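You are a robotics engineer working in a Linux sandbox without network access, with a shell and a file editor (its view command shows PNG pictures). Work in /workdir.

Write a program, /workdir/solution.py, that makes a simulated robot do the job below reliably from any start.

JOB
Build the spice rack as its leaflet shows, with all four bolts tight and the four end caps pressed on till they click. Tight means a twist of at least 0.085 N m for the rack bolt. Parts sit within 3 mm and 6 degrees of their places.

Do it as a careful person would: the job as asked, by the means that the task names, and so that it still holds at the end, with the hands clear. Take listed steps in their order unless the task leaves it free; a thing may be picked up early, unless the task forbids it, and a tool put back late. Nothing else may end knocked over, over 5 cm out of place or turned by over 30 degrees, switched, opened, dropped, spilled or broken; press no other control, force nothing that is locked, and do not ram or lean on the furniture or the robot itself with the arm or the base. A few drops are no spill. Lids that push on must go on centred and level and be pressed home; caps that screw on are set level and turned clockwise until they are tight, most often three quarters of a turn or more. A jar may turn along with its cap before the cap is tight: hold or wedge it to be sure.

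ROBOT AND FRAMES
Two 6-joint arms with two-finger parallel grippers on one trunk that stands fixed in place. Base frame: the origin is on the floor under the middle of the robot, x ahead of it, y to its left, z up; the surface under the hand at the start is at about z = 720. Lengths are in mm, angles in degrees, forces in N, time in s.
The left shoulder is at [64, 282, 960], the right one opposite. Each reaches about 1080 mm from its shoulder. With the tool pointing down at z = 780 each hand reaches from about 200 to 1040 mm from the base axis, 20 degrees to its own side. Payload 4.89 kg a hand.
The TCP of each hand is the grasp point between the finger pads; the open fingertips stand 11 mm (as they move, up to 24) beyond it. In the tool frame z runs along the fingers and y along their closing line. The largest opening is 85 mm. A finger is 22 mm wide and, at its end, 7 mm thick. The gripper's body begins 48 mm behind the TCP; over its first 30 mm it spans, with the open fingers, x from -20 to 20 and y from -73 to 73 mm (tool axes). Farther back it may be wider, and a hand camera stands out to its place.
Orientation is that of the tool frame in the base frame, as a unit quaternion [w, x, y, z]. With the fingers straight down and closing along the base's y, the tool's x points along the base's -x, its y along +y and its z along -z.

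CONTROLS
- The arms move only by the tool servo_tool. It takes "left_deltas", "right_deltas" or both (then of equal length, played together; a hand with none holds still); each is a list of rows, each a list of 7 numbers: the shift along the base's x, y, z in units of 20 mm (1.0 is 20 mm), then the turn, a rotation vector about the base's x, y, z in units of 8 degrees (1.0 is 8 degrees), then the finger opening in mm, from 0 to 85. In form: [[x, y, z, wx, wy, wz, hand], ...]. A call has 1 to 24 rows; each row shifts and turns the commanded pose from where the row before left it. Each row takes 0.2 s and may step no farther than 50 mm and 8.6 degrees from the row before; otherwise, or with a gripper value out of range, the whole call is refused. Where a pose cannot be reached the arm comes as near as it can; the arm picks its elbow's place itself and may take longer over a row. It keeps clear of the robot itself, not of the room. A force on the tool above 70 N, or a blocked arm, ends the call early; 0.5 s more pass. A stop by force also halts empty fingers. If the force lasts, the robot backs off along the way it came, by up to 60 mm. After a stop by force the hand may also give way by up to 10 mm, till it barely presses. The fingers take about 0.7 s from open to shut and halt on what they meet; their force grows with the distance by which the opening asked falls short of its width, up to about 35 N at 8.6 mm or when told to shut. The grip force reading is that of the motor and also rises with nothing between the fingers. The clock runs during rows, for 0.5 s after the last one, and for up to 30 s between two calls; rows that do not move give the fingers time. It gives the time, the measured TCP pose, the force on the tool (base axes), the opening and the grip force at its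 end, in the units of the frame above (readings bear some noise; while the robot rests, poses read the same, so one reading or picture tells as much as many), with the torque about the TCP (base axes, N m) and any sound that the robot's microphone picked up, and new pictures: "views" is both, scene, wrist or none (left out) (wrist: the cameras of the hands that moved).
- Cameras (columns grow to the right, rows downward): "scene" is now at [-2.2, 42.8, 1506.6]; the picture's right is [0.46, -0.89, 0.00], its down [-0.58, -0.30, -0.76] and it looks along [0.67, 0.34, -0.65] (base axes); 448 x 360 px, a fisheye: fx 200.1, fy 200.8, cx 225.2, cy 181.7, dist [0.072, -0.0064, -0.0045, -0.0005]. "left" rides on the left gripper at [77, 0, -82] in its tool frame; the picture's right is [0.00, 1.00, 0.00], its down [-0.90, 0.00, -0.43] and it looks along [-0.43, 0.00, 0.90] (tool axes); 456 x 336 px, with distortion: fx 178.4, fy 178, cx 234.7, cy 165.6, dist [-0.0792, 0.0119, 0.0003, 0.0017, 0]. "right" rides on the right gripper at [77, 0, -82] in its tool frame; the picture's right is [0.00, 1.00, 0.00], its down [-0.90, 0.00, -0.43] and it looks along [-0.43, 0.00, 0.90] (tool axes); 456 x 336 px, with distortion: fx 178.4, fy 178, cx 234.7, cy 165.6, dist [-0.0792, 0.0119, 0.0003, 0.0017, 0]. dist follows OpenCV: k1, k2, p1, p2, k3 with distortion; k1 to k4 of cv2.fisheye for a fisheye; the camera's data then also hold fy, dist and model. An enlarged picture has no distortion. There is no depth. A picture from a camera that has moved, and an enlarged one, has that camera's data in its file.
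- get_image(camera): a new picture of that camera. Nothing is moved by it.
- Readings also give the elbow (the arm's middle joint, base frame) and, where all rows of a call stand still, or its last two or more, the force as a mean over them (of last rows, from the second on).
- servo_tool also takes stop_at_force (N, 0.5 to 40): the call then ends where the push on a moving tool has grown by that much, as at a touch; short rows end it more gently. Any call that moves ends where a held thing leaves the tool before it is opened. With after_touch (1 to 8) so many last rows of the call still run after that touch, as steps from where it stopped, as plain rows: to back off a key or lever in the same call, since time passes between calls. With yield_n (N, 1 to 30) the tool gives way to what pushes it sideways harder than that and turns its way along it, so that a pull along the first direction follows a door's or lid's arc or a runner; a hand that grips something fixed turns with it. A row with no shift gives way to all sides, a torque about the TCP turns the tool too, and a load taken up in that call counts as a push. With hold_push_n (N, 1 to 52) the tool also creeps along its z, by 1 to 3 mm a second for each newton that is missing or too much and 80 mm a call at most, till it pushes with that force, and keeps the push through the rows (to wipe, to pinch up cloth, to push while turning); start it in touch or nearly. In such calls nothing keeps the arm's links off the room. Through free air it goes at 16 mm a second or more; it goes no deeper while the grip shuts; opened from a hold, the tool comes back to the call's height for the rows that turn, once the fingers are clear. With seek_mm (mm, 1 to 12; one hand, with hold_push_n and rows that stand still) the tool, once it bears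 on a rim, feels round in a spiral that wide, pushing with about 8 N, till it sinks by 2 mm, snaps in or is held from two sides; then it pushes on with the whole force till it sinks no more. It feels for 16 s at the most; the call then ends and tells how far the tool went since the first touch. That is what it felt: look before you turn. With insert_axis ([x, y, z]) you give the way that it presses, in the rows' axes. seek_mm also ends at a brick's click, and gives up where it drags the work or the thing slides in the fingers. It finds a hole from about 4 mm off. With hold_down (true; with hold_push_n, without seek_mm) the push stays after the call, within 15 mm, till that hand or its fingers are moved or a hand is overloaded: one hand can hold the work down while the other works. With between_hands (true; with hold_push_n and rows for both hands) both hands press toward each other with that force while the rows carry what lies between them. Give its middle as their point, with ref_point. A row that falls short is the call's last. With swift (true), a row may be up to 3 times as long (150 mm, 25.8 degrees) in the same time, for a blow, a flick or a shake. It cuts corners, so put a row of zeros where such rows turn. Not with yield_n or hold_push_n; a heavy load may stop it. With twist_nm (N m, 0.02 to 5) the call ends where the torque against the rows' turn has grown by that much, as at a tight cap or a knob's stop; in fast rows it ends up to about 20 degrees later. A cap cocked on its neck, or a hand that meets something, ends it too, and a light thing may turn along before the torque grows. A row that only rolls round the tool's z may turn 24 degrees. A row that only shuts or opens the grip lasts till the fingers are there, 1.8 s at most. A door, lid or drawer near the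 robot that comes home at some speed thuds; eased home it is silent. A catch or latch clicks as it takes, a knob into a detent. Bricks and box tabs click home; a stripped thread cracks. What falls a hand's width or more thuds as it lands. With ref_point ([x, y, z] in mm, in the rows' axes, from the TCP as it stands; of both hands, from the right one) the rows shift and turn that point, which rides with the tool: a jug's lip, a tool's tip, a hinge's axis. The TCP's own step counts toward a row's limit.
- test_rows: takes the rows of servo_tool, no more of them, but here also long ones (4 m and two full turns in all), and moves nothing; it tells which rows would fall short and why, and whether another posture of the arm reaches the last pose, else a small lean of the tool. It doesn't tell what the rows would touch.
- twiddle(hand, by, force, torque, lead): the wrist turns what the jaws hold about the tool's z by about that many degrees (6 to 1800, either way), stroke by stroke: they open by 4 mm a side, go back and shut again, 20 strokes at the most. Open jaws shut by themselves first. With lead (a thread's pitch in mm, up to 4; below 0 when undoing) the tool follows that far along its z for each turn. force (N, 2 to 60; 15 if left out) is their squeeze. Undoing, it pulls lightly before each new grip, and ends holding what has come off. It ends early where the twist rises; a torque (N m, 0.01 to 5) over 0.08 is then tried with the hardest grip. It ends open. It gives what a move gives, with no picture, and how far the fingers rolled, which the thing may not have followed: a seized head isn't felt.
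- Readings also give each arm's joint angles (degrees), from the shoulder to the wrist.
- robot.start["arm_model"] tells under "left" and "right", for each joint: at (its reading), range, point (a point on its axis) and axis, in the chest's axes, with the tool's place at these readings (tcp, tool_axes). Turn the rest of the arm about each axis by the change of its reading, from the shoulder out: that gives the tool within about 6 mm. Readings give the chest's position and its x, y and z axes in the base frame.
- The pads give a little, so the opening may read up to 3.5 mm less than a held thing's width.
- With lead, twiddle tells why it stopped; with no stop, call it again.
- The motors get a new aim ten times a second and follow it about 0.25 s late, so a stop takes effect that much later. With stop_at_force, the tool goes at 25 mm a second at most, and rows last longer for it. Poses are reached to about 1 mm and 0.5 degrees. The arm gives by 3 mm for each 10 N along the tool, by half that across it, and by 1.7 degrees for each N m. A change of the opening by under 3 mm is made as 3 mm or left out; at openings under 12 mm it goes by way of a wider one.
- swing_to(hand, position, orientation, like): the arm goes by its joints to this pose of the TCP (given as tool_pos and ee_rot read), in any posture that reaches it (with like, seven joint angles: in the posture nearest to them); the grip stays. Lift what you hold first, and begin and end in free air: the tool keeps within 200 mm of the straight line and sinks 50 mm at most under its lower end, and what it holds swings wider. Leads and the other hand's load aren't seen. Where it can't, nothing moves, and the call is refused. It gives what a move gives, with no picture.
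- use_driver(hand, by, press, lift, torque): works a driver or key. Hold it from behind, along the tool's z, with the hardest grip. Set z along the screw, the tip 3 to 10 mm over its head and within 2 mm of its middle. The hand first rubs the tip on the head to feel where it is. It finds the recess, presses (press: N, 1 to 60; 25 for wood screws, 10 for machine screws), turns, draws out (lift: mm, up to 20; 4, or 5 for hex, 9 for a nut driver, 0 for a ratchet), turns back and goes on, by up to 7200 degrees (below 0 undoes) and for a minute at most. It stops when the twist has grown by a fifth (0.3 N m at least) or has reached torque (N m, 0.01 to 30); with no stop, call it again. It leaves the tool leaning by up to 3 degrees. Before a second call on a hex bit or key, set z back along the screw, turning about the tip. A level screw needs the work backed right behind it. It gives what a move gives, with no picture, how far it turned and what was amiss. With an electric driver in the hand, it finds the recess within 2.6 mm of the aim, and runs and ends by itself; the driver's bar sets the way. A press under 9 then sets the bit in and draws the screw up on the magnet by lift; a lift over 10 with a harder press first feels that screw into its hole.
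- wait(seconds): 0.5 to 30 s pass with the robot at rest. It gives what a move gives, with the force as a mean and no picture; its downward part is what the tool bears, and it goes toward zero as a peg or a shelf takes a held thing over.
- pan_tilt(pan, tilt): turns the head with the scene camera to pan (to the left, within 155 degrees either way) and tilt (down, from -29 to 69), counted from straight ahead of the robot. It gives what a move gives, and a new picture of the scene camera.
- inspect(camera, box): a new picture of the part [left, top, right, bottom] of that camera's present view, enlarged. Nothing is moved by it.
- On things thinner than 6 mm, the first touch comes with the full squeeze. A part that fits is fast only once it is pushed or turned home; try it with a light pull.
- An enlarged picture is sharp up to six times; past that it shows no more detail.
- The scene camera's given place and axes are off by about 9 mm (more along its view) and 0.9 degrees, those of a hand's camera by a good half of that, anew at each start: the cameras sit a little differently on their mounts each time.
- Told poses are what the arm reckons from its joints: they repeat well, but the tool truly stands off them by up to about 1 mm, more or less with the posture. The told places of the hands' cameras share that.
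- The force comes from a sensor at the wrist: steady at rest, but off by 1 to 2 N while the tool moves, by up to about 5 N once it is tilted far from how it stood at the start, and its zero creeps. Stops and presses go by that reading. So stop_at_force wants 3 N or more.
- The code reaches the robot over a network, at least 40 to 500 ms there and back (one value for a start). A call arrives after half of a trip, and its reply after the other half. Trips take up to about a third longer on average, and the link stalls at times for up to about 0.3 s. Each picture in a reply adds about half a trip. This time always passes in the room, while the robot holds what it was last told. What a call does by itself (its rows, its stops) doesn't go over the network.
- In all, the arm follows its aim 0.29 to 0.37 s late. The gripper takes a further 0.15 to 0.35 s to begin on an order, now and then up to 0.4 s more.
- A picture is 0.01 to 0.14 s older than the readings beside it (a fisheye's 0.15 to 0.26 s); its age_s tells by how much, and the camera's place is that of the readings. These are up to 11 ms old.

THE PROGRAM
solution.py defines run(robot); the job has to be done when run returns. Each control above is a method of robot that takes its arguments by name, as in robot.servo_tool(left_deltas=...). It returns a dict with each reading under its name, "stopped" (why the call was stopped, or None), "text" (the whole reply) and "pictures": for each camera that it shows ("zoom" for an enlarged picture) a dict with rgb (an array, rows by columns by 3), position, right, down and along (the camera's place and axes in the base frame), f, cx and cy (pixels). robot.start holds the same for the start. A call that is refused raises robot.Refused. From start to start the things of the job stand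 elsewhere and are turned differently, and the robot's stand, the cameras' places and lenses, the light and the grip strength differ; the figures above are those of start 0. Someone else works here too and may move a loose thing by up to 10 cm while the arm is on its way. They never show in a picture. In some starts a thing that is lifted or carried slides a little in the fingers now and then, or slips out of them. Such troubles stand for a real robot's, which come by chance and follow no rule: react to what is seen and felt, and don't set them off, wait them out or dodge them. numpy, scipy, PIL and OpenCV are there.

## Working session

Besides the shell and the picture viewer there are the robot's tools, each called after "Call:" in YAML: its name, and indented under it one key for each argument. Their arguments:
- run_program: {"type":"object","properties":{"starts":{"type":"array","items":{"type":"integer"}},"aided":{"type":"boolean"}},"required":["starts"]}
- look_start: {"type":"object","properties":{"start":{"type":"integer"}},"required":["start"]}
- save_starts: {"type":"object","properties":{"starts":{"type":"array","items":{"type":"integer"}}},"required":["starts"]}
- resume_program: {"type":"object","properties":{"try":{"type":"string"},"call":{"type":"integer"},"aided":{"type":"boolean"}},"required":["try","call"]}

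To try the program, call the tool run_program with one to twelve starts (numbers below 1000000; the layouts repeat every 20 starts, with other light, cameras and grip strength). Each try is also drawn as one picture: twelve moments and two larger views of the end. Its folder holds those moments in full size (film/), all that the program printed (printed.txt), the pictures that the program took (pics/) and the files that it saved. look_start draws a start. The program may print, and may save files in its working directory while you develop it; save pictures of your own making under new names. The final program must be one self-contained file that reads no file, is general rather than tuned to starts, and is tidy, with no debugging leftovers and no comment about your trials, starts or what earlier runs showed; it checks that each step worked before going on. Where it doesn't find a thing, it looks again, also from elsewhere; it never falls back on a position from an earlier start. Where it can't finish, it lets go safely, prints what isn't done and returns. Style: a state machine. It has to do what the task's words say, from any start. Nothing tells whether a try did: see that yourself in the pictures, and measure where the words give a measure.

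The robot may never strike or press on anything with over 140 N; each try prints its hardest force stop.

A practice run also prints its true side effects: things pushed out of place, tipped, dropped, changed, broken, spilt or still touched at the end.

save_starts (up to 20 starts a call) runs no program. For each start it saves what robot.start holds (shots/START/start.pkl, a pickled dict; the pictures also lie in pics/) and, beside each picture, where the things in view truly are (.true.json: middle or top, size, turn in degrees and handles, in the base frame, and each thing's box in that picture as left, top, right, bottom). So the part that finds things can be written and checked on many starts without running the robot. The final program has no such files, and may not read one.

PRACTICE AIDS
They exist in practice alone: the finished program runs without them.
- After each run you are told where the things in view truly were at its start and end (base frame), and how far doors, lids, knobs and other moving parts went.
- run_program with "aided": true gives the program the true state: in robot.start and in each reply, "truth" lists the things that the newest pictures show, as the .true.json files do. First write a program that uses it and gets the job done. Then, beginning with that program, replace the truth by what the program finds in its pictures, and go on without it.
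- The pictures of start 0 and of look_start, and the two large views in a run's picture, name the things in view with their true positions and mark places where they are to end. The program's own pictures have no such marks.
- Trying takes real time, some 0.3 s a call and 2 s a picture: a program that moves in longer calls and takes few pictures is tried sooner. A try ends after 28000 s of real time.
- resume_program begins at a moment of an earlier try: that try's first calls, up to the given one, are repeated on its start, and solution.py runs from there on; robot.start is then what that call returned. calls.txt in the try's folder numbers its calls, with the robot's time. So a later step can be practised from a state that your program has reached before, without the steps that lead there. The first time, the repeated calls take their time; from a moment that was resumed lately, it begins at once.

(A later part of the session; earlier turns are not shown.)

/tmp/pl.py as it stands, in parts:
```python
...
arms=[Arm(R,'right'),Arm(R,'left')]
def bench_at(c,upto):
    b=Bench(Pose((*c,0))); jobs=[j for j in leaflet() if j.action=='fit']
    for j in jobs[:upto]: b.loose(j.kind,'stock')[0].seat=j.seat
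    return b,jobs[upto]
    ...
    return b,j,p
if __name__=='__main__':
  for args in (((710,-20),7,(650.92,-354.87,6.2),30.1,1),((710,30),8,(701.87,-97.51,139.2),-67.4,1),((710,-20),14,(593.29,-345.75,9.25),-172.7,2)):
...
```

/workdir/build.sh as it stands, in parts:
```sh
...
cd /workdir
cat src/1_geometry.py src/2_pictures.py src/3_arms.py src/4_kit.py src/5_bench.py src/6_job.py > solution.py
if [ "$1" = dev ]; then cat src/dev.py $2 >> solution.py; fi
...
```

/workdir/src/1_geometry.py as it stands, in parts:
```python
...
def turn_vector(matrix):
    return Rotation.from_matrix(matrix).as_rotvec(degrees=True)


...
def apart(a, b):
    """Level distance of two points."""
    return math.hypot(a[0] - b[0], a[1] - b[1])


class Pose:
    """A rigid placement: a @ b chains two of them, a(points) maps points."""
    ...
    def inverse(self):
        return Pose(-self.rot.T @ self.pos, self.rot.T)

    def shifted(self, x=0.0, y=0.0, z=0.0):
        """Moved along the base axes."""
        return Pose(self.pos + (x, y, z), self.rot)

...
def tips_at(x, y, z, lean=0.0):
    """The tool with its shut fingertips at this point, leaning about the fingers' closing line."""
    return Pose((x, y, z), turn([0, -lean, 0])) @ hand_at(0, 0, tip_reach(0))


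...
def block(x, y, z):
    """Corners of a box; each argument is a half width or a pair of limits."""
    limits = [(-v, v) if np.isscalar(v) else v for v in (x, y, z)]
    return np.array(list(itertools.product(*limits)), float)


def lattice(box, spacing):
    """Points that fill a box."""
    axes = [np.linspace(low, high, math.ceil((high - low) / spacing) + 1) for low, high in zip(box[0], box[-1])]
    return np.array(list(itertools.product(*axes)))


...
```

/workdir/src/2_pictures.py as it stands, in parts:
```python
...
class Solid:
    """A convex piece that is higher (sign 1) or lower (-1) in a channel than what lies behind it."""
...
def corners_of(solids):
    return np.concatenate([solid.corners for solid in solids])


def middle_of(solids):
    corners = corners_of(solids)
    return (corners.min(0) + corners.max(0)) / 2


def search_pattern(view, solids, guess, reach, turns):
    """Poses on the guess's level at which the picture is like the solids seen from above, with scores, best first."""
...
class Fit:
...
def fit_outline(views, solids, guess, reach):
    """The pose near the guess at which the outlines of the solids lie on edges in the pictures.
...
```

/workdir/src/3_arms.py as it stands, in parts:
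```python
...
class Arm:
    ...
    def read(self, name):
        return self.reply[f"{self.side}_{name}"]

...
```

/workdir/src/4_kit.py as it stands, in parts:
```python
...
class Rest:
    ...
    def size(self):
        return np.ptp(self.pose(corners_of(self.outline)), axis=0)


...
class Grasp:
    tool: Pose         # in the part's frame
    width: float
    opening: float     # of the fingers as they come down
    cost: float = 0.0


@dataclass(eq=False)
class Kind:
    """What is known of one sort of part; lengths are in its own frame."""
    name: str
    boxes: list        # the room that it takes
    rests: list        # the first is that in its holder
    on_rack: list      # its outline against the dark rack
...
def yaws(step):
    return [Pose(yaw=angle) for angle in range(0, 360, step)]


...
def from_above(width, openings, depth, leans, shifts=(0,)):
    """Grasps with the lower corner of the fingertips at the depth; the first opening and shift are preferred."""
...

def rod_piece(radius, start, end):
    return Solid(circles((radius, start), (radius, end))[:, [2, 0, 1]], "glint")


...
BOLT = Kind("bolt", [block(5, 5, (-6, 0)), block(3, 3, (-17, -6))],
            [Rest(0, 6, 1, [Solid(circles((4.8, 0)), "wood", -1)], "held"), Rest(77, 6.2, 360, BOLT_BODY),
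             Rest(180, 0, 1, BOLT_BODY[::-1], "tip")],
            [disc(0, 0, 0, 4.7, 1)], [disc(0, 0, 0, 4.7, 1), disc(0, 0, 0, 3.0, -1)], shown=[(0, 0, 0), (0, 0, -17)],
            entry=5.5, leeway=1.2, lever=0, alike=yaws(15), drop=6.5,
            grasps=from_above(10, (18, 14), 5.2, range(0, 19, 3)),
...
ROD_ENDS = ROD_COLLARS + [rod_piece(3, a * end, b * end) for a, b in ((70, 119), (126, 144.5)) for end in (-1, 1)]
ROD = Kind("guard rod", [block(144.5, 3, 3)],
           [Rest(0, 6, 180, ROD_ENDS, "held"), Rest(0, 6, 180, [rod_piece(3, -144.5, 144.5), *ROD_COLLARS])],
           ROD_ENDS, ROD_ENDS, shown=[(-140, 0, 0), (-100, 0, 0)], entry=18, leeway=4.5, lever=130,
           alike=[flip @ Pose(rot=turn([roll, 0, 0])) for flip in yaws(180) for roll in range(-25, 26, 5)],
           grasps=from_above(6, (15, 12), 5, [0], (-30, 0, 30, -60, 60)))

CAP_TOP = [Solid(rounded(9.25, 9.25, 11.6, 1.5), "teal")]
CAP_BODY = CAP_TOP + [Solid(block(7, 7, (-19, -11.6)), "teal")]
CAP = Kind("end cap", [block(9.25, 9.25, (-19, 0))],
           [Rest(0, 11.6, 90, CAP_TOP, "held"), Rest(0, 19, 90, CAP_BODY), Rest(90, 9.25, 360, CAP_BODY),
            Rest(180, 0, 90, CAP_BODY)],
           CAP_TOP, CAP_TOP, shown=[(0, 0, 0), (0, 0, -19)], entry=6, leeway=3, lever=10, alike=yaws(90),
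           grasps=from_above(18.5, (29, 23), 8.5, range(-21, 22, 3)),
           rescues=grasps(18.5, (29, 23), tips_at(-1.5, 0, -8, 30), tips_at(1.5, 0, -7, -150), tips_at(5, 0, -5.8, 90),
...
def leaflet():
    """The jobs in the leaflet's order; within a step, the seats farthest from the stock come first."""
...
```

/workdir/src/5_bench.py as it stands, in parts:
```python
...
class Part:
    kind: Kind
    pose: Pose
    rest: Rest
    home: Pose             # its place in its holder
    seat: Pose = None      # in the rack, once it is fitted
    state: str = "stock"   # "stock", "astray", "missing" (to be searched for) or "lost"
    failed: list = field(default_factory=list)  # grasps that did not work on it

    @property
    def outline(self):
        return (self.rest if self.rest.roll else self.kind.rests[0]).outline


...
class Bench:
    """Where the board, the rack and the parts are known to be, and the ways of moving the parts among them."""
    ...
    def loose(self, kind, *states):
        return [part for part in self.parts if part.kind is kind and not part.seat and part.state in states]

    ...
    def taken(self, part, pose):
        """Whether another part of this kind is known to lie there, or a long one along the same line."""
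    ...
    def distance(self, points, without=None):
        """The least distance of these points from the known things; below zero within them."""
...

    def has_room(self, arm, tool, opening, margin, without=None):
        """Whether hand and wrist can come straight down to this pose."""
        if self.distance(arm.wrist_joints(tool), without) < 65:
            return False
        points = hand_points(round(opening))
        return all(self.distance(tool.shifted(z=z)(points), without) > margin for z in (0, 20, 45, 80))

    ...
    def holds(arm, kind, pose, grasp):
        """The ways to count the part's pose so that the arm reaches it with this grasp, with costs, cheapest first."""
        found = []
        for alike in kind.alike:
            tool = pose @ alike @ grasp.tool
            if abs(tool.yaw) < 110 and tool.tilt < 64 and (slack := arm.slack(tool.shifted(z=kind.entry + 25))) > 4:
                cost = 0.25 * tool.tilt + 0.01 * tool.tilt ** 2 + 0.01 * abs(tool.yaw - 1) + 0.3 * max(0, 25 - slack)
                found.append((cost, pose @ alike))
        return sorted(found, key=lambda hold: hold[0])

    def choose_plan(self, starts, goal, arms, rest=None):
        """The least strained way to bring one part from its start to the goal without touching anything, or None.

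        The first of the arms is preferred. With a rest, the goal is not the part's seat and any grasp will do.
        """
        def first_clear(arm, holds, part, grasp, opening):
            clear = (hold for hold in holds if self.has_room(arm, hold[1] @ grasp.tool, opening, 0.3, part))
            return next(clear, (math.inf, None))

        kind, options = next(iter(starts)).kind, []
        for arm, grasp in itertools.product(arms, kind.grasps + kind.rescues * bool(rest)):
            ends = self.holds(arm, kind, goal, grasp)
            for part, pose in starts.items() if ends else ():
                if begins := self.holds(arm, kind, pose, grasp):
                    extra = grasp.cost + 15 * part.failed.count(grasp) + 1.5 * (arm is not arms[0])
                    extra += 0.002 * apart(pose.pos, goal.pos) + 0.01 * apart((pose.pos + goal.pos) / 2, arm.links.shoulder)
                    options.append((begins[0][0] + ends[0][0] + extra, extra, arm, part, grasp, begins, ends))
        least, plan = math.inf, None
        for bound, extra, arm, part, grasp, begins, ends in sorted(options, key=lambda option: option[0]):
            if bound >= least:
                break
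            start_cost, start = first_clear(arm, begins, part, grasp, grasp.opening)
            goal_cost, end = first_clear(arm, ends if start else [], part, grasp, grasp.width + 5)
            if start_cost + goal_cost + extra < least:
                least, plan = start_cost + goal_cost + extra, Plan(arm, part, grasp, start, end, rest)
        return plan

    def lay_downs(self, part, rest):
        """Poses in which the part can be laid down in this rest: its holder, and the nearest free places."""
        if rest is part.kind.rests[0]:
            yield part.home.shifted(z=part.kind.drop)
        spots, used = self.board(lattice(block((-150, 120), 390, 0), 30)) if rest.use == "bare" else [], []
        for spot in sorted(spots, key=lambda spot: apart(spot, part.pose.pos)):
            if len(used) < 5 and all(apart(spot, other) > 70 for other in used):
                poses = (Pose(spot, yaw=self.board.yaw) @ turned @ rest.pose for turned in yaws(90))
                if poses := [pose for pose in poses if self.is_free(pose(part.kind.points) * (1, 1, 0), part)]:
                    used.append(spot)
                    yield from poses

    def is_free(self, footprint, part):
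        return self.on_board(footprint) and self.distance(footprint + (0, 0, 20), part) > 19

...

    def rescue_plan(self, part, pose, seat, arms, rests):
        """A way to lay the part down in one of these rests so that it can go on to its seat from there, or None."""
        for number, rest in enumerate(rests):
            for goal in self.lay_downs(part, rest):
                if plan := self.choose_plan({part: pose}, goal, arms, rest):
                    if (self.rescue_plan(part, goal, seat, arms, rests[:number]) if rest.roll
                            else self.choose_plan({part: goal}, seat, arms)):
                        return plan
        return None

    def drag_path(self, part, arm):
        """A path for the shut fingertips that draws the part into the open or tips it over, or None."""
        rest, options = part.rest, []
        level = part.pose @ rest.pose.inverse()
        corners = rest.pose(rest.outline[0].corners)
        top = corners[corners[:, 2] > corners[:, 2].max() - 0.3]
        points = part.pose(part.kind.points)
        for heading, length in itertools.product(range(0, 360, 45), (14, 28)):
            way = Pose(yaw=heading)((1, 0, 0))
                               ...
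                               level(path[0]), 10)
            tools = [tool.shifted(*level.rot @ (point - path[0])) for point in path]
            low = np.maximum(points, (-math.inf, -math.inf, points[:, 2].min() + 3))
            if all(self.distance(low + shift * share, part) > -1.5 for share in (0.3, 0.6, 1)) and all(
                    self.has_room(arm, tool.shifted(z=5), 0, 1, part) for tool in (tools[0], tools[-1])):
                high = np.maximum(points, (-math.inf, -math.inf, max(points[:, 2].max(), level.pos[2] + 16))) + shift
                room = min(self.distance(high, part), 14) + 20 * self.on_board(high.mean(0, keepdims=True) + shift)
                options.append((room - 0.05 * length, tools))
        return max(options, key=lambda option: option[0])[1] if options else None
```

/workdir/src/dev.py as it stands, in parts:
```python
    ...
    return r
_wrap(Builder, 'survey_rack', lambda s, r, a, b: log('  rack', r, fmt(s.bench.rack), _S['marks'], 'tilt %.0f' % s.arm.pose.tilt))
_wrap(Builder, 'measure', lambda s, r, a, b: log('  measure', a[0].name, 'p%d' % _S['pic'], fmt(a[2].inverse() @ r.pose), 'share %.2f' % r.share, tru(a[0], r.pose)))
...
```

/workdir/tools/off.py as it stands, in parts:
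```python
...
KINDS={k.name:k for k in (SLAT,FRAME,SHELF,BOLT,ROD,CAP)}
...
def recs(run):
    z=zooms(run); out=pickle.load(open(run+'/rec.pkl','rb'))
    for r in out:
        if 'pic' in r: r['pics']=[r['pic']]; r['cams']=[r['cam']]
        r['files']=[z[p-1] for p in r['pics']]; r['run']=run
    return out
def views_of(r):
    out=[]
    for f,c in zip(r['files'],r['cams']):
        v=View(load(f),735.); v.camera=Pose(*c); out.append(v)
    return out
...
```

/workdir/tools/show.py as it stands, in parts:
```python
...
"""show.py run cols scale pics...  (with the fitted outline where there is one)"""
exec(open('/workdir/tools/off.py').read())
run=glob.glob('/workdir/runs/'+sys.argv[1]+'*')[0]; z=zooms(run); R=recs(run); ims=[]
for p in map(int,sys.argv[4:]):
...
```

View /tmp/m.png

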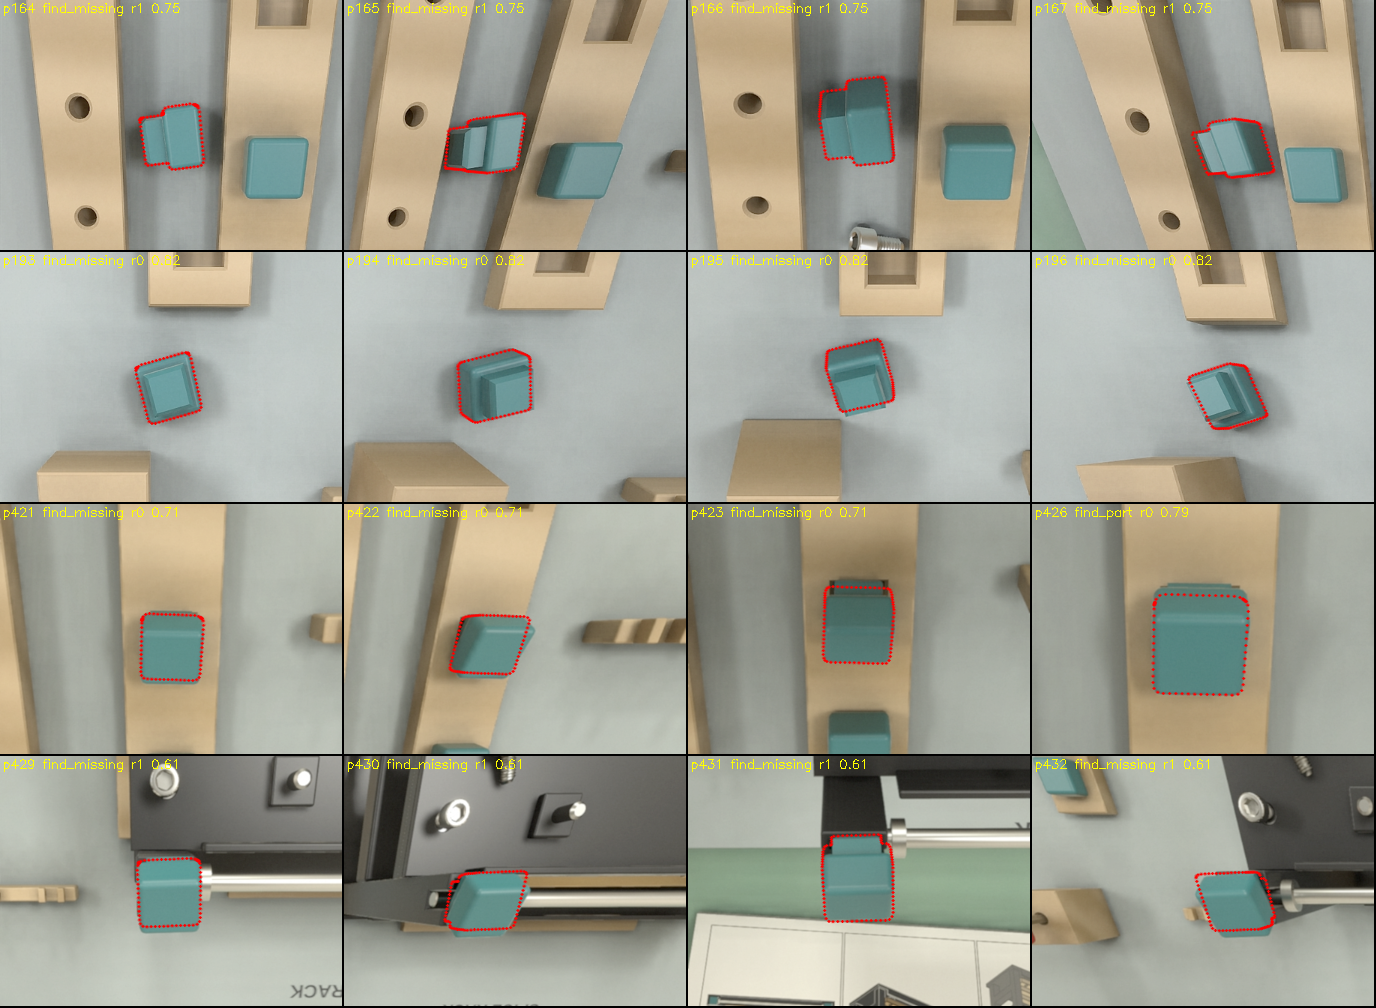

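```bash
cd /workdir && cp -r src old/src_028 && python3 - <<'E'
p='src/4_kit.py'; s=open(p).read()
s=s.replace('''    cost: float = 0.0

''','''    cost: float = 0.0
    rough: bool = False  # the part may turn in the fingers, so that this only does for moving it aside

    @property
    def least(self):
        """The opening that is read at least while the part is held."""
        return 3.0 if self.rough else self.width - 3.8

''',1)
s=s.replace('''def rod_piece(''','''def pinches(outline, pose):
    """Rough grasps straight down on a small part that lies at this pose, from all sides."""
    corners, found = pose(corners_of(outline)), []
    for turned in yaws(15):
        local = turned.inverse()(corners)
        low, high = local.min(0), local.max(0)
        (x, y, _), width = (low + high) / 2, high[1] - low[1]
        for shift, z in itertools.product((0, -7, 7), (low[2] + 1, high[2] - 7)):
            tool = pose.inverse() @ turned @ tips_at(x + shift, y, z)
            found.append(Grasp(tool, width, width + 3.5, 25 + width + abs(shift) + z - low[2], rough=True))
    return found


def rod_piece(''')
s=s.replace('''ROD = Kind("guard rod", [block(144.5, 3, 3)],''','''ROD = Kind("guard rod", [block(144.5, 3, 3), block((-124.5, -120.3), 6, 6), block((120.3, 124.5), 6, 6)],''')
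s=s.replace('''CAP_BODY = CAP_TOP + [Solid(block(7, 7, (-19, -11.6)), "teal")]''','''CAP_BODY = CAP_TOP + [Solid(np.r_[block(7, 7, (-16.5, -11.6)), block(5.6, 5.6, (-19, -18))], "teal")]''')
s=s.replace('''lever=10, alike=yaws(90),
''','''lever=10, alike=yaws(90), drop=2.5,
''')
open(p,'w').write(s)

p='src/5_bench.py'; s=open(p).read()
s=s.replace('''    failed: list = field(default_factory=list)  # grasps that did not work on it
''','''    failed: list = field(default_factory=list)  # grasps that did not work on it
    drags: int = 0
''')
s=s.replace('''    def has_room(self''','''    def can_lie(self, part, rest, pose):
        """Whether the part can be there: not within a known thing, and a small one sunk in only where a hole is."""
        if self.taken(part, pose):
            return False
        if rest.use != "held":
            return self.distance([pose(middle_of(rest.outline))], part) > 1
        holes = [other.home.pos for other in self.parts if other.kind is part.kind]
        return part.kind.long or pose.pos[2] > 120 or any(np.linalg.norm(hole - pose.pos) < 10 for hole in holes)

    def identify(self, part, views, starts):
        """The best fit of the part to these views from pairs of a rest and a pose, with its rest."""
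        fits = [(Fit(part.pose), part.rest)]

        def consider(rest, pose, vector, reach, handicap=0.0):
            fit = fit_outline(views, rest.outline, pose.turned(pose(middle_of(rest.outline)), vector), reach)
            if self.can_lie(part, rest, fit.pose):
                fits.append((replace(fit, score=fit.score - handicap), rest))
            return max(fits, key=lambda result: result[0].score)

        for rest, pose in starts:
            long, wide, _ = rest.size > 60
            reach = (3, 3, 22, 12 * wide, 10 * long, 0 if rest.period == 1 else 3 if long else 15)
            for angle in range(0, rest.period, 180 if long else 30):
                consider(rest, pose, (0, 0, angle), reach)
            for along in (-8, 8) if long else ():
                consider(rest, pose @ Pose((along, 0, 0)), (0, 0, 0), reach)
        upright, rest = max(fits, key=lambda result: result[0].score)
        if max(rest.size) < 60 and 0.45 < upright.share < 0.9:
            for turned in yaws(90):
                consider(rest, upright.pose, turned((22, 0, 0)) @ Pose(yaw=-upright.pose.heading).rot,
                         (2, 2, 3, 12, 12, 8), 0.15)
        return max(fits, key=lambda result: result[0].score)

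    def has_room(self''')
s=s.replace('''        for alike in kind.alike:
''','''        for alike in kind.alike[:1] if grasp.rough else kind.alike:
''')
s=s.replace('''        kind, options = next(iter(starts)).kind, []
        for arm, grasp in itertools.product(arms, kind.grasps + kind.rescues * bool(rest)):
''','''        first, options = next(iter(starts)), []
        kind = first.kind
        grasps = kind.grasps + kind.rescues * bool(rest)
        if rest and rest.use == "bare" and kind.lever < 30:
            grasps += pinches(rest.outline, starts[first])
        for arm, grasp in itertools.product(arms, grasps):
''')
open(p,'w').write(s)
E
cat > /tmp/idt.py <<'E'
exec(open('/workdir/tools/off.py').read())
import time,collections
boards={'028_start24':(710,-20),'028_start32':(710,30),'027_start17':(660,-20)}
sel=sys.argv[1:]
for run,c in boards.items():
    G=collections.OrderedDict()
    for r in recs('/workdir/runs/'+run):
        if len(r['pics'])>1: G.setdefault(tuple(r['pics']),[]).append(r)
    for pics,rs in G.items():
        k=KINDS[rs[0]['kind']]; best=max(rs,key=lambda r:r['score'])
        if sel and k.name not in sel: continue
        if best['share']<.5: continue
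        b=Bench(Pose((*c,0))); 
        jobs=[j for j in leaflet() if j.action=='fit']
        if k in (BOLT,CAP,ROD):
            for j in jobs[:6]: b.loose(j.kind,'stock')[0].seat=j.seat
        for q in b.parts:
            if q.kind is k: q.state='missing'
        p=b.loose(k,'missing')[0]; views=views_of(best)
        g=Pose(*rs[0]['guess']); ri=rs[0]['rest']
        seen=next((x for x in k.rests if x.outline is k.rests[ri].outline and abs(abs(turn_vector(x.pose.rot)[0])-math.degrees(math.acos(np.clip(g.rot[2,2],-1,1))))<8),k.rests[ri])
        level=g@seen.pose.inverse(); starts=[]; t=time.time()
        for rest in k.rests:
            if abs(rest.height-seen.height)<50:
                pose,score=search_pattern(views[0],rest.outline,Pose(level.pos,yaw=level.heading)@rest.pose,16,min(rest.period/2,1200/rest.size.max()))[0]
                if score>.3: starts.append((rest,pose))
        fit,rest=b.identify(p,views,starts)
        print(run[-2:],pics[0],len(pics),k.name,'old %.2f/%.2f'%(best['score'],best['share']),best['truth'][4:],'| new %.2f/%.2f'%(fit.score,fit.share),'r%d'%k.rests.index(rest),'tilt %.0f'%(180-fit.pose.tilt),fit.pose.pos.round(1),'moved',(fit.pose.pos-best['fit'][0]).round(1),'%.1fs'%(time.time()-t))
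E
python3 /tmp/idt.py 'end cap' 'guard rod' | cut -c1-200
```

```text
24 129 4 guard rod old 1.47/1.00 [-0.2 -0.5 -0. ] yaw 0.0 tilt 9 | new 1.47/1.00 r1 tilt 0 [ 689.2 -259.5   19. ] moved [0. 0. 0.] 9.5s
24 144 4 guard rod old 1.37/0.91 [-0.2 -0.7  0.4] yaw 2.0 tilt 52 | new 1.37/0.91 r1 tilt 0 [ 677.2 -245.3   18.6] moved [0. 0. 0.] 9.7s
24 164 4 end cap old 1.22/0.75 [ 0.5 -0.  -0.4] yaw -172.0 tilt 90 | new 1.45/0.88 r2 tilt 90 [ 593.3 -345.7    9.4] moved [-0.  0. -0.] 2.2s
24 178 3 end cap old 2.18/1.00 [ 0.1 -0.4 -0.5] yaw -91.0 tilt 0 | new 2.18/1.00 r0 tilt 0 [ 651.9 -321.6   22.8] moved [0. 0. 0.] 1.4s
24 193 4 end cap old 1.31/0.82 [-146.6  -24.     6.1] yaw -172.0 tilt 90 | new 1.46/0.94 r3 tilt 180 [ 741.6 -331.     0.4] moved [ -0.   -0.  -11.7] 1.9s
24 197 4 end cap old 1.14/0.70 [ 0.6 -0.1 -0.5] yaw -171.0 tilt 90 | new 1.33/0.82 r2 tilt 90 [ 593.  -345.7    9.5] moved [-0. -0.  0.] 2.1s
24 201 4 end cap old 1.15/0.73 [ 0.7 -0.2 -0.5] yaw -171.0 tilt 90 | new 1.34/0.84 r2 tilt 90 [ 593.  -345.6    9.5] moved [-0.1 -0.1  0. ] 2.2s
24 205 4 end cap old 1.11/0.70 [-0.2 -0.1 -0.8] yaw -171.0 tilt 90 | new 1.28/0.82 r2 tilt 90 [ 593.  -345.7    9.6] moved [-0.1 -0.  -0.1] 2.1s
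24 209 4 end cap old 1.16/0.71 [-0.3 -0.5 -0.4] yaw -170.0 tilt 90 | new 1.35/0.85 r2 tilt 90 [ 592.9 -345.3    9.4] moved [-0. -0. -0.] 2.1s
24 213 4 end cap old 1.15/0.73 [ 0.5  0.1 -0.7] yaw -171.0 tilt 90 | new 1.36/0.87 r2 tilt 90 [ 593.1 -344.9    9.7] moved [-0.1 -0.  -0.1] 2.1s
24 217 4 end cap old 1.15/0.75 [ 0.5  0.2 -0.4] yaw -171.0 tilt 90 | new 1.37/0.87 r2 tilt 90 [ 593.1 -345.     9.5] moved [-0.  -0.   0.1] 2.1s
24 221 4 end cap old 1.14/0.71 [ 0.7  0.1 -0.7] yaw -171.0 tilt 90 | new 1.35/0.84 r2 tilt 90 [ 593.  -344.9    9.7] moved [-0.  0. -0.] 2.1s
24 225 4 end cap old 1.11/0.72 [-0.3  0.  -0.9] yaw -171.0 tilt 90 | new 1.30/0.80 r2 tilt 90 [ 593.  -344.8    9.9] moved [-0.1 -0.   0. ] 2.1s
24 229 4 end cap old 1.17/0.72 [-0.3  0.1 -0.3] yaw -171.0 tilt 90 | new 1.39/0.86 r2 tilt 90 [ 593.  -345.     9.3] moved [-0.  -0.1  0. ] 2.1s
24 233 4 end cap old 1.13/0.71 [-0.2  0.1 -0.5] yaw -172.0 tilt 90 | new 1.36/0.84 r2 tilt 90 [ 593.  -344.9    9.5] moved [-0.  -0.1 -0.1] 2.3s
24 237 4 end cap old 1.14/0.70 [ 0.1  0.2 -0.6] yaw -172.0 tilt 90 | new 1.32/0.83 r2 tilt 90 [ 592.8 -344.9    9.6] moved [-0.  -0.  -0.1] 2.2s
24 241 4 end cap old 1.17/0.71 [-0.2 -0.2 -0.6] yaw -171.0 tilt 90 | new 1.38/0.83 r2 tilt 90 [ 593.  -344.7    9.8] moved [-0.1 -0.1  0.2] 2.2s
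24 245 4 end cap old 1.13/0.75 [ 0.6 -0.1 -0.7] yaw -172.0 tilt 90 | new 1.33/0.86 r2 tilt 90 [ 593.2 -344.7    9.7] moved [-0. -0. -0.] 2.2s
24 249 4 end cap old 1.17/0.73 [ 0.7 -0.1 -0.6] yaw -172.0 tilt 90 | new 1.40/0.87 r2 tilt 90 [ 593.1 -344.7    9.5] moved [-0.  -0.1 -0. ] 2.2s
24 253 4 end cap old 1.17/0.73 [-0.3 -0.2 -0.8] yaw -172.0 tilt 90 | new 1.40/0.86 r2 tilt 90 [ 593.2 -344.6    9.8] moved [-0. -0. -0.] 2.2s
32 239 4 guard rod old 1.21/0.94 [0.3 0.3 0.4] yaw 0.0 tilt 9 | new 1.21/0.94 r0 tilt 0 [ 688.7 -210.3   18.6] moved [0. 0. 0.] 9.9s
32 253 3 guard rod old 1.17/0.82 [-1.   1.4  9.4] yaw 9.0 tilt 99 | new 1.18/0.86 r0 tilt 2 [ 687.6 -185.4   14.9] moved [-1.4 -0.   5.4] 7.5s
32 266 4 end cap old 2.03/1.00 [-0.3  0.1 -0.3] yaw -88.0 tilt 0 | new 2.03/1.00 r0 tilt 0 [ 555.3 -272.1   22.6] moved [0. 0. 0.] 2.0s
32 275 4 end cap old 2.02/1.00 [ 0.6  0.8 -0.3] yaw -87.0 tilt 0 | new 2.02/1.00 r0 tilt 0 [ 554.4 -272.8   22.6] moved [0. 0. 0.] 2.0s
32 289 3 end cap old 2.11/1.00 [-0.3  0.1 -0.2] yaw -89.0 tilt 0 | new 2.11/1.00 r0 tilt 0 [ 602.3 -273.1   22.5] moved [0. 0. 0.] 1.5s
32 421 3 end cap old 1.36/0.71 [0.  0.2 1.2] yaw -91.0 tilt 26 | new 1.83/0.98 r1 tilt 25 [ 607.1 -273.3   26. ] moved [ 3.1 -0.1  0.9] 1.8s
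32 429 4 end cap old 0.95/0.61 [0.2 0.3 0.6] yaw -89.0 tilt 29 | new 1.57/0.98 r1 tilt 28 [ 765.1 -104.2  182.9] moved [ 4.3  0.1 -0.7] 2.3s
32 534 4 end cap old 1.17/0.84 [ 0.4  0.2 -0.1] yaw 109.0 tilt 90 | new 1.41/0.98 r2 tilt 90 [ 678.4 -169.1    9.1] moved [-0.   0.1 -0. ] 1.9s
```

```bash
cd /workdir && python3 /tmp/idt.py bolt 'side frame' 'upper shelf'| cut -c1-200
```

```text
24 54 4 bolt old 0.92/0.50 [41.2 -0.8 -2.4] yaw -90.0 tilt 0 | new 0.78/0.40 r1 tilt 77 [ 552.5 -371.1   19.5] moved [16.9 12.5  1.2] 2.3s
24 65 3 bolt old 0.99/0.58 [ -15.2 -126.6    4.6] yaw -90.0 tilt 0 | new 0.69/0.51 r1 tilt 77 [ 567.1 -260.2   13.6] moved [-33.1  -1.8  12.7] 2.0s
24 68 2 bolt old 0.80/0.53 [   5.7 -121.2   -6.7] yaw -90.0 tilt 0 | new 0.73/0.49 r1 tilt 77 [ 591.  -256.3   28.8] moved [18.9 11.7  6.1] 1.4s
24 70 4 bolt old 1.03/0.70 [ -15.3 -164.9   -2.6] yaw -90.0 tilt 0 | new 0.00/0.00 r0 tilt 0 [ 550. -385.   22.] moved [ -50.3 -164.9   13.9] 2.3s
24 100 4 bolt old 1.19/0.79 [ 0.2 -0.3 -0.4] yaw -110.0 tilt 77 | new 1.19/0.78 r1 tilt 77 [ 650.9 -354.9    6.2] moved [ 0. -0. -0.] 2.9s
24 109 4 bolt old 1.08/0.61 [  46.  -127.9   -1.7] yaw -110.0 tilt 77 | new 0.00/0.00 r0 tilt 0 [ 550. -385.   22.] moved [ -51.  -164.9   24.8] 2.3s
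24 114 4 bolt old 1.12/0.74 [  47.  -129.7   -9.4] yaw -110.0 tilt 77 | new 0.69/0.45 r1 tilt 77 [ 618.2 -212.1   21.4] moved [18.2  6.3 16.5] 2.2s
24 118 3 bolt old 1.24/0.81 [-0.3 -0.8  1.8] yaw -8.0 tilt 77 | new 1.32/0.85 r1 tilt 77 [ 635.2 -353.9    5.7] moved [-0.3 -0.9  1.5] 2.1s
24 121 4 bolt old 1.22/0.81 [-0.5 -0.7  0.4] yaw -34.0 tilt 77 | new 1.22/0.81 r1 tilt 77 [ 642.5 -356.     5.5] moved [ 0. -0.  0.] 2.9s
32 63 4 bolt old 1.78/1.00 [0.1 0.4 0.6] yaw -84.0 tilt 0 | new 1.78/1.00 r0 tilt 0 [ 548.9 -335.4   21.9] moved [-0. -0.  0.] 2.4s
32 77 4 bolt old 1.82/1.00 [0.3 0.6 0.3] yaw -89.0 tilt 0 | new 1.82/1.00 r0 tilt 0 [ 583.7 -335.6   22.2] moved [0. 0. 0.] 2.3s
32 90 4 bolt old 0.83/0.54 [ 0.7 -2.  -3.6] yaw -132.0 tilt 77 | new 0.81/0.52 r1 tilt 77 [ 592.4 -353.6    8.2] moved [ 0.2  0.  -1.3] 2.9s
32 107 4 bolt old 1.05/0.74 [0.6 0.8 0.2] yaw -132.0 tilt 77 | new 1.05/0.73 r1 tilt 77 [ 608.7 -357.9    5.7] moved [ 0.  0. -0.] 3.1s
32 114 4 bolt old 1.09/0.72 [-17.5 259.3  -0.3] yaw -89.0 tilt 0 | new 1.09/0.72 r1 tilt 77 [701.9 -97.5 138.2] moved [-0. -0. -0.] 3.0s
32 118 4 bolt old 0.96/0.74 [0.4 0.9 0.1] yaw -95.0 tilt 76 | new 0.96/0.74 r1 tilt 77 [ 607.9 -364.3    5.8] moved [-0.  0. -0.] 3.0s
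32 122 4 bolt old 0.89/0.77 [-0.2  0.1  0.1] yaw -63.0 tilt 77 | new 0.89/0.77 r1 tilt 77 [ 606.3 -370.9    5.8] moved [-0.  0.  0.] 3.1s
32 132 4 bolt old 1.03/0.66 [ 20.4 -17.8  -0.2] yaw -19.0 tilt 0 | new 1.03/0.66 r1 tilt 77 [699.9 -90.2 138.1] moved [0. 0. 0.] 3.0s
32 144 4 bolt old 0.88/0.55 [ 87.5 -53.4 134.3] yaw -19.0 tilt 0 | new 0.00/0.00 r0 tilt 0 [ 550. -335.   22.] moved [ -89.9 -291.7   18.4] 2.5s
32 149 4 bolt old 1.02/0.70 [ 20.5 -18.4  -0.1] yaw -19.0 tilt 0 | new 1.02/0.70 r1 tilt 77 [699.9 -90.  138. ] moved [0. 0. 0.] 3.1s
32 153 4 bolt old 1.07/0.68 [ 20.3 -17.8   0.4] yaw -19.0 tilt 0 | new 1.07/0.68 r1 tilt 77 [699.9 -90.1 137.5] moved [0. 0. 0.] 3.1s
32 191 2 bolt old 0.76/0.51 [  84.7 -123.8  135.2] yaw -19.0 tilt 0 | new 0.00/0.00 r0 tilt 0 [ 550. -335.   22.] moved [ -89.8 -346.3   19.3] 1.2s
32 193 2 bolt old 0.78/0.51 [  84.8 -100.6  135.2] yaw -19.0 tilt 0 | new 0.53/0.31 r2 tilt 180 [647.4  -1.5  18.6] moved [ 7.5 10.5 15.9] 1.2s
32 195 3 bolt old 0.98/0.58 [ 51.3  53.9 133.3] yaw -89.0 tilt 0 | new 0.00/0.00 r0 tilt 0 [ 550. -335.   22.] moved [ -90.5 -437.8   17.4] 1.8s
32 198 3 bolt old 0.80/0.54 [ 85.7 -58.6 135.1] yaw -19.0 tilt 0 | new 0.00/0.00 r0 tilt 0 [ 550. -335.   22.] moved [ -90.1 -280.6   19.2] 1.8s
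32 213 2 bolt old 1.12/0.71 [127.2 110.3 118.4] yaw -19.0 tilt 0 | new 1.04/0.73 r1 tilt 77 [ 598.6 -220.2   22.5] moved [-2.4  3.3  3. ] 1.5s
32 218 3 bolt old 1.04/0.69 [129.2 110.7 118.3] yaw -19.0 tilt 0 | new 0.66/0.46 r1 tilt 77 [ 572.  -219.5   23.8] moved [-26.9 -12.1   4.1] 2.3s
32 226 3 bolt old 0.71/0.51 [173.9 103.7 115.4] yaw -19.0 tilt 0 | new 0.61/0.43 r1 tilt 77 [ 567.9 -217.7   22.4] moved [  6. -12.  -0.] 1.9s
32 231 4 bolt old 1.03/0.70 [128.2  64.7 123. ] yaw -19.0 tilt 0 | new 0.61/0.40 r1 tilt 77 [ 628.  -178.2   19.5] moved [28.2 -8.5 15. ] 2.5s
17 92 4 upper shelf old 1.12/0.53 [33.5  3.4  0.4] yaw -85.0 tilt 2 | new 1.12/0.53 r0 tilt 2 [511.5  -7.6  18.3] moved [ 0.  0. -0.] 2.1s
17 97 4 upper shelf old 2.02/0.90 [-0.4  0.4  0.7] yaw -85.0 tilt 2 | new 2.02/0.90 r0 tilt 2 [545.4  -4.5  18. ] moved [ 0.  0. -0.] 2.1s
17 214 4 side frame old 1.12/0.76 [-0.4 -0.9  0.1] yaw 90.0 tilt 97 | new 1.12/0.76 r1 tilt 97 [746.8 475.2  -0.5] moved [ 0.  0. -0.] 3.7s
```

```bash
cd /workdir && cat > /tmp/mc.py <<'E'
exec(open('/tmp/pl.py').read().split("if __name__")[0])
import collections
rng=np.random.default_rng(int(sys.argv[2]) if len(sys.argv)>2 else 0)
CASES={'bolt':(7,1,60),'boltup':(7,2,60),'cap1':(15,1,60),'cap2':(15,2,60),'cap3':(15,3,60),'boltshelf':(8,1,0),'cap2shelf':(15,2,0),'slat':(1,0,35),'rod':(12,1,35),'frame':(3,1,70),'frame2':(4,1,70),'shelf':(5,1,25)}
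C=[(710,80),(660,-20),(760,130),(760,30),(610,130),(610,-20),(810,-70),(810,80),(710,30)]
for name in sys.argv[1].split(','):
    upto,ri,sig=CASES[name]; res=collections.Counter(); t=time.time(); bad=[]
    while sum(res.values())<int(os.environ.get('N',24)):
        c=C[rng.integers(len(C))]; b,j=bench_at(c,upto); k=j.kind; ps=b.loose(k,'stock'); p=ps[rng.integers(len(ps))]; rest=k.rests[ri]
        xy=p.home.pos[:2]+rng.normal(0,sig,2) if sig else np.array(c)+rng.uniform((-35,-145),(35,145))
        h=rng.uniform(0,360) if k.lever<60 else p.home.heading+rng.normal(0,10)
        ok=False
        for z in ((-15,0,6,8,10.4,16,22) if sig else (133,152)):
            pose=Pose((*xy,z),yaw=h)@rest.pose; P=pose(k.points); P[:,2]=np.maximum(P[:,2],z+.5)
            if b.distance(P,p)>0: ok=b.distance(P-(0,0,1.5),p)<0 and (k.lever>30 or b.distance([(*xy,z-1)],p)<0); break
        if not ok: continue
        p.pose,p.rest,p.state=pose,rest,'astray'; seat=b.rack@j.seat
        A=arms if upto>4 else arms[1:]
        plan=b.choose_plan({p:pose},seat,A); r='direct'
        if not plan and rest.use!='tip':
            plan=b.rescue_plan(p,pose,seat,A,k.rests); r='rest%d%s'%(k.rests.index(plan.rest),'r' if plan.grasp.rough else '') if plan else ''
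        if not plan:
            r='drag' if any(b.drag_path(p,a) for a in A) else 'NONE'; bad.append((r,c,(xy-c).round().tolist(),z,round(h)))
        res[r]+=1
    print(name,dict(res),'%.0fs'%(time.time()-t),*bad[:8],sep='\n    ' if bad else ' ')
E
(python3 /tmp/mc.py bolt,boltshelf,boltup,slat,rod,shelf > /tmp/mc1.txt 2>&1 &) ; timeout 560 python3 /tmp/mc.py cap1,cap2,cap3,cap2shelf,frame,frame2; cat /tmp/mc1.txt
```

```text
cap1
    {'direct': 21, 'rest1r': 1, 'NONE': 2}
    16s
    ('NONE', (610, -20), [45.0, -299.0], 0, 179)
    ('NONE', (810, 80), [40.0, -297.0], 0, 87)Traceback (most recent call last):
  File "/tmp/mc.py", line 23, in <module>
    r='drag' if any(b.drag_path(p,a) for a in A) else 'NONE'; bad.append((r,c,(xy-c).round().tolist(),z,round(h)))
                ~~~^^^^^^^^^^^^^^^^^^^^^^^^^^^^^
  File "/tmp/mc.py", line 23, in <genexpr>
    r='drag' if any(b.drag_path(p,a) for a in A) else 'NONE'; bad.append((r,c,(xy-c).round().tolist(),z,round(h)))
                    ~~~~~~~~~~~^^^^^
  File "<string>", line 201, in drag_path
  File "<string>", line 95, in leaning
Trouble: the left arm does not reach [ 879. -366.   42.]
```

```bash
cd /workdir && sed -i "s/if any(b.drag_path(p,a) for a in A) else/if b.drag_path(p,max(A,key=lambda a:min(a.slack(hand_at(*pose.pos)),120))) else/" /tmp/mc.py && cat /tmp/mc1.txt; pkill -f mc.py; (timeout 560 python3 -u /tmp/mc.py bolt,boltshelf,boltup,slat,rod,shelf > /tmp/mc1.txt 2>&1 &) ; timeout 560 python3 -u /tmp/mc.py cap2,cap3,cap2shelf,frame,frame2; cat /tmp/mc1.txt
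```

```text
bolt
    {'rest0': 5, 'drag': 7, 'rest1r': 10, 'direct': 1, 'NONE': 1}
    32s
    ('drag', (710, 80), [-74.0, -340.0], 0, 152)
    ('drag', (760, 30), [-98.0, -318.0], 10.4, 129)
    ('drag', (760, 30), [-127.0, -256.0], 0, 358)
    ('drag', (610, -20), [1.0, -362.0], 0, 179)
    ('drag', (810, -70), [-17.0, -330.0], 0, 262)
    ('NONE', (710, 30), [46.0, -382.0], 0, 311)
    ('drag', (710, 30), [4.0, -375.0], 0, 194)
    ('drag', (810, 80), [-4.0, -360.0], 0, 87)
boltshelf {'rest1r': 10, 'rest1': 7, 'rest0': 7} 47s
boltup
    {'drag': 23, 'NONE': 1}
    4s
    ('drag', (610, -20), [-146.0, -365.0], 16, 268)
    ('drag', (760, 130), [-66.0, -450.0], -15, 296)
    ('drag', (710, 80), [7.0, -412.0], 0, 353)
    ('drag', (610, -20), [-56.0, -363.0], 16, 329)
    ('drag', (660, -20), [-5.0, -338.0], 0, 106)
    ('drag', (760, 130), [-87.0, -541.0], -15, 141)
    ('drag', (710, 30), [-185.0, -403.0], 0, 153)
    ('drag', (760, 130), [-176.0, -327.0], 0, 246)
slat
    {'direct': 23, 'NONE': 1}
    3s
    ('NONE', (810, 80), [-16.0, 307.0], 6, 78)
rod
    {'direct': 19, 'drag': 2, 'NONE': 3}
    15s
    ('drag', (760, 130), [11.0, -272.0], 0, 0)
    ('NONE', (760, 30), [-27.0, -176.0], 0, 2)
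    ('NONE', (810, 80), [-28.0, -172.0], 0, 3)
    ('NONE', (760, 130), [7.0, -272.0], 0, -3)
    ('drag', (810, -70), [-51.0, -267.0], 0, -8)
shelf {'direct': 24} 0s
cap2
    {'rest0': 3, 'drag': 6, 'rest2r': 10, 'NONE': 4, 'rest2': 1}
    89s
    ('drag', (660, -20), [11.0, -224.0], 0, 263)
    ('drag', (610, -20), [-135.0, -339.0], 0, 1)
    ('drag', (760, 30), [2.0, -363.0], 0, 140)
    ('drag', (760, 30), [-67.0, -255.0], 0, 129)
    ('NONE', (810, 80), [28.0, -379.0], 0, 54)
    ('NONE', (610, -20), [45.0, -299.0], 0, 179)
    ('drag', (710, 80), [1.0, -260.0], 0, 24)
    ('drag', (610, 130), [33.0, -251.0], 0, 155)
bolt
    {'rest0': 5, 'drag': 7, 'rest1r': 10, 'direct': 1, 'NONE': 1}
    32s
    ('drag', (710, 80), [-74.0, -340.0], 0, 152)
    ('drag', (760, 30), [-98.0, -318.0], 10.4, 129)
    ('drag', (760, 30), [-127.0, -256.0], 0, 358)
    ('drag', (610, -20), [1.0, -362.0], 0, 179)
    ('drag', (810, -70), [-17.0, -330.0], 0, 262)
    ('NONE', (710, 30), [46.0, -382.0], 0, 311)
    ('drag', (710, 30), [4.0, -375.0], 0, 194)
    ('drag', (810, 80), [-4.0, -360.0], 0, 87)
boltshelf {'rest1r': 10, 'rest1': 7, 'rest0': 7} 47s
boltup
    {'drag': 23, 'NONE': 1}
    4s
    ('drag', (610, -20), [-146.0, -365.0], 16, 268)
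    ('drag', (760, 130), [-66.0, -450.0], -15, 296)
    ('drag', (710, 80), [7.0, -412.0], 0, 353)
    ('drag', (610, -20), [-56.0, -363.0], 16, 329)
    ('drag', (660, -20), [-5.0, -338.0], 0, 106)
    ('drag', (760, 130), [-87.0, -541.0], -15, 141)
    ('drag', (710, 30), [-185.0, -403.0], 0, 153)
    ('drag', (760, 130), [-176.0, -327.0], 0, 246)
slat
    {'direct': 23, 'NONE': 1}
    3s
    ('NONE', (810, 80), [-16.0, 307.0], 6, 78)
rod
    {'direct': 19, 'drag': 2, 'NONE': 3}
    15s
    ('drag', (760, 130), [11.0, -272.0], 0, 0)
    ('NONE', (760, 30), [-27.0, -176.0], 0, 2)
    ('NONE', (810, 80), [-28.0, -172.0], 0, 3)
    ('NONE', (760, 130), [7.0, -272.0], 0, -3)
    ('drag', (810, -70), [-51.0, -267.0], 0, -8)
shelf {'direct': 24} 0s
```

```bash
cd /workdir && pkill -f mc.py; python3 - <<'E'
p='src/5_bench.py'; s=open(p).read()
s=s.replace('''    def choose_plan(self, starts, goal, arms, rest=None):
        """The least strained way to bring one part from its start to the goal without touching anything, or None.

        The first of the arms is preferred. With a rest, the goal is not the part's seat and any grasp will do.
        """''','''    def choose_plan(self, starts, goal, arms, rest=None, rough=False):
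        """The least strained way to bring one part from its start to the goal without touching anything, or None.

        The first of the arms is preferred. With a rest, the goal is not the part's seat and more grasps will do.
        """''')
s=s.replace('''        if rest and rest.use == "bare" and kind.lever < 30:
            grasps += pinches(rest.outline, starts[first])
''','''        if rough and rest.use == "bare" and kind.lever < 30:
            grasps += pinches(rest.outline, starts[first])
''')
old=s[s.index('    def lay_downs('):s.index('    def is_free(')]
new='''    def lay_downs(self, part, rest):
        """Poses in which the part can be laid down in this rest: its holder, and free places, the nearest first."""
        if rest is part.kind.rests[0]:
            yield part.home.shifted(z=part.kind.drop)
        spots, used = self.board(lattice(block((-150, 120), 390, 0), 30)) if rest.use == "bare" else [], []
        for spot in sorted(spots, key=lambda spot: apart(spot, part.pose.pos)):
            if all(apart(spot, other) > 55 for other in used):
                poses = (Pose(spot, yaw=self.board.yaw) @ turned @ rest.pose for turned in yaws(90))
                if poses := [pose for pose in poses if self.is_free(pose(part.kind.points) * (1, 1, 0), part)]:
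                    used.append(spot)
                    yield from poses

'''
s=s.replace(old,new)
old=s[s.index('    def rescue_plan('):s.index('    def drag_path(')]
new='''    def rescue_plan(self, part, seat, arms):
        """A way to lay the part down so that it can go on to its seat, by way of its earlier rests; or None."""
        def leads_on(pose, rest):
            if not rest.roll:
                return self.choose_plan({part: pose}, seat, arms)
            return any(self.choose_plan({part: pose}, goal, arms, earlier) for earlier, goal in stations)

        stations = []
        for rest in part.kind.rests[:part.kind.rests.index(part.rest) + 1]:
            goals = list(itertools.islice((pose for pose in self.lay_downs(part, rest) if leads_on(pose, rest)), 8))
            for goal in goals:
                if plan := self.choose_plan({part: part.pose}, goal, arms, rest, rest is part.rest):
                    return plan
            stations += [(rest, goal) for goal in goals[:1 if not rest.roll and part.kind.lever < 30 else None]]
        return None

'''
s=s.replace(old,new)
s=s.replace('''        return max(options, key=lambda option: option[0])[1] if options else None
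''','''        options.sort(key=lambda option: -option[0])
        return options[part.drags % len(options)][1] if options else None
''')
open(p,'w').write(s)
p='src/4_kit.py'; s=open(p).read()
s=s.replace('''           grasps=from_above(6, (15, 12), 5, [0], (-30, 0, 30, -60, 60)))''','''           grasps=from_above(6, (15, 12), 5, [0], (-30, 0, 30, -60, 60)),
           rescues=from_above(6, (15, 12), 5, [0], (-107, 107)))''')
open(p,'w').write(s)
E
sed -i 's/b.rescue_plan(p,pose,seat,A,k.rests)/b.rescue_plan(p,seat,A)/' /tmp/mc.py
(timeout 400 python3 -u /tmp/mc.py bolt,boltshelf,rod,frame2 > /tmp/mc1.txt 2>&1 &) ; timeout 400 python3 -u /tmp/mc.py cap2,cap3,cap2shelf,frame; sleep 20; cat /tmp/mc1.txt
```

```text
cap2
    {'rest0': 3, 'rest2r': 14, 'rest2': 2, 'NONE': 4, 'drag': 1}
    78s
    ('NONE', (810, 80), [28.0, -379.0], 0, 54)
    ('NONE', (610, -20), [45.0, -299.0], 0, 179)
    ('drag', (610, 130), [33.0, -251.0], 0, 155)
    ('NONE', (810, 80), [40.0, -297.0], 0, 87)
    ('NONE', (610, 130), [20.0, -303.0], 0, 345)
cap3
    {'drag': 5, 'NONE': 5, 'rest3': 4, 'rest2': 8, 'rest3r': 2}
    217s
    ('drag', (610, 130), [-29.0, -334.0], 0, 97)
    ('drag', (610, 130), [-14.0, -297.0], 10.4, 124)
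    ('NONE', (610, -20), [44.0, -238.0], 0, 317)
    ('NONE', (710, 30), [20.0, -331.0], 0, 70)
    ('NONE', (810, -70), [72.0, -294.0], 0, 314)
    ('NONE', (810, -70), [84.0, -377.0], 0, 66)
    ('drag', (660, -20), [-61.0, -339.0], 0, 50)
    ('drag', (660, -20), [-33.0, -315.0], 10.4, 205)
cap2shelf {'rest2r': 14, 'rest0': 7, 'rest2': 3} 56s
frame
    {'NONE': 1, 'drag': 21, 'rest0': 2}
    30s
    ('NONE', (610, -20), [132.0, 358.0], 0, 44)
    ('drag', (710, 80), [91.0, 403.0], 0, 49)
    ('drag', (660, -20), [112.0, 517.0], -15, 5)
    ('drag', (610, -20), [228.0, 346.0], 0, 88)
    ('drag', (760, 130), [153.0, 473.0], 0, 245)
    ('drag', (610, 130), [226.0, 401.0], 0, 217)
    ('drag', (710, 30), [110.0, 419.0], 0, 356)
    ('drag', (660, -20), [33.0, 476.0], 0, 310)
bolt
    {'rest0': 5, 'rest1r': 15, 'direct': 1, 'drag': 1, 'NONE': 1, 'rest1': 1}
    49s
    ('drag', (810, -70), [-17.0, -330.0], 0, 262)
    ('NONE', (710, 30), [46.0, -382.0], 0, 311)
boltshelf {'rest1r': 10, 'rest1': 7, 'rest0': 7} 40s
rod {'direct': 21, 'rest0': 3} 3s
frame2
    {'drag': 20, 'rest0': 3, 'NONE': 1}
    24s
    ('drag', (710, 80), [91.0, 403.0], 0, 49)
    ('drag', (660, -20), [105.0, 459.0], 0, 80)
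    ('drag', (760, 30), [135.0, 471.0], 0, 320)
    ('drag', (760, 30), [110.0, 418.0], 0, 11)
    ('drag', (610, -20), [131.0, 480.0], 0, 305)
    ('drag', (610, 130), [85.0, 411.0], 0, 308)
    ('drag', (610, -20), [228.0, 346.0], 0, 88)
    ('drag', (710, 30), [109.0, 472.0], 0, 246)
```

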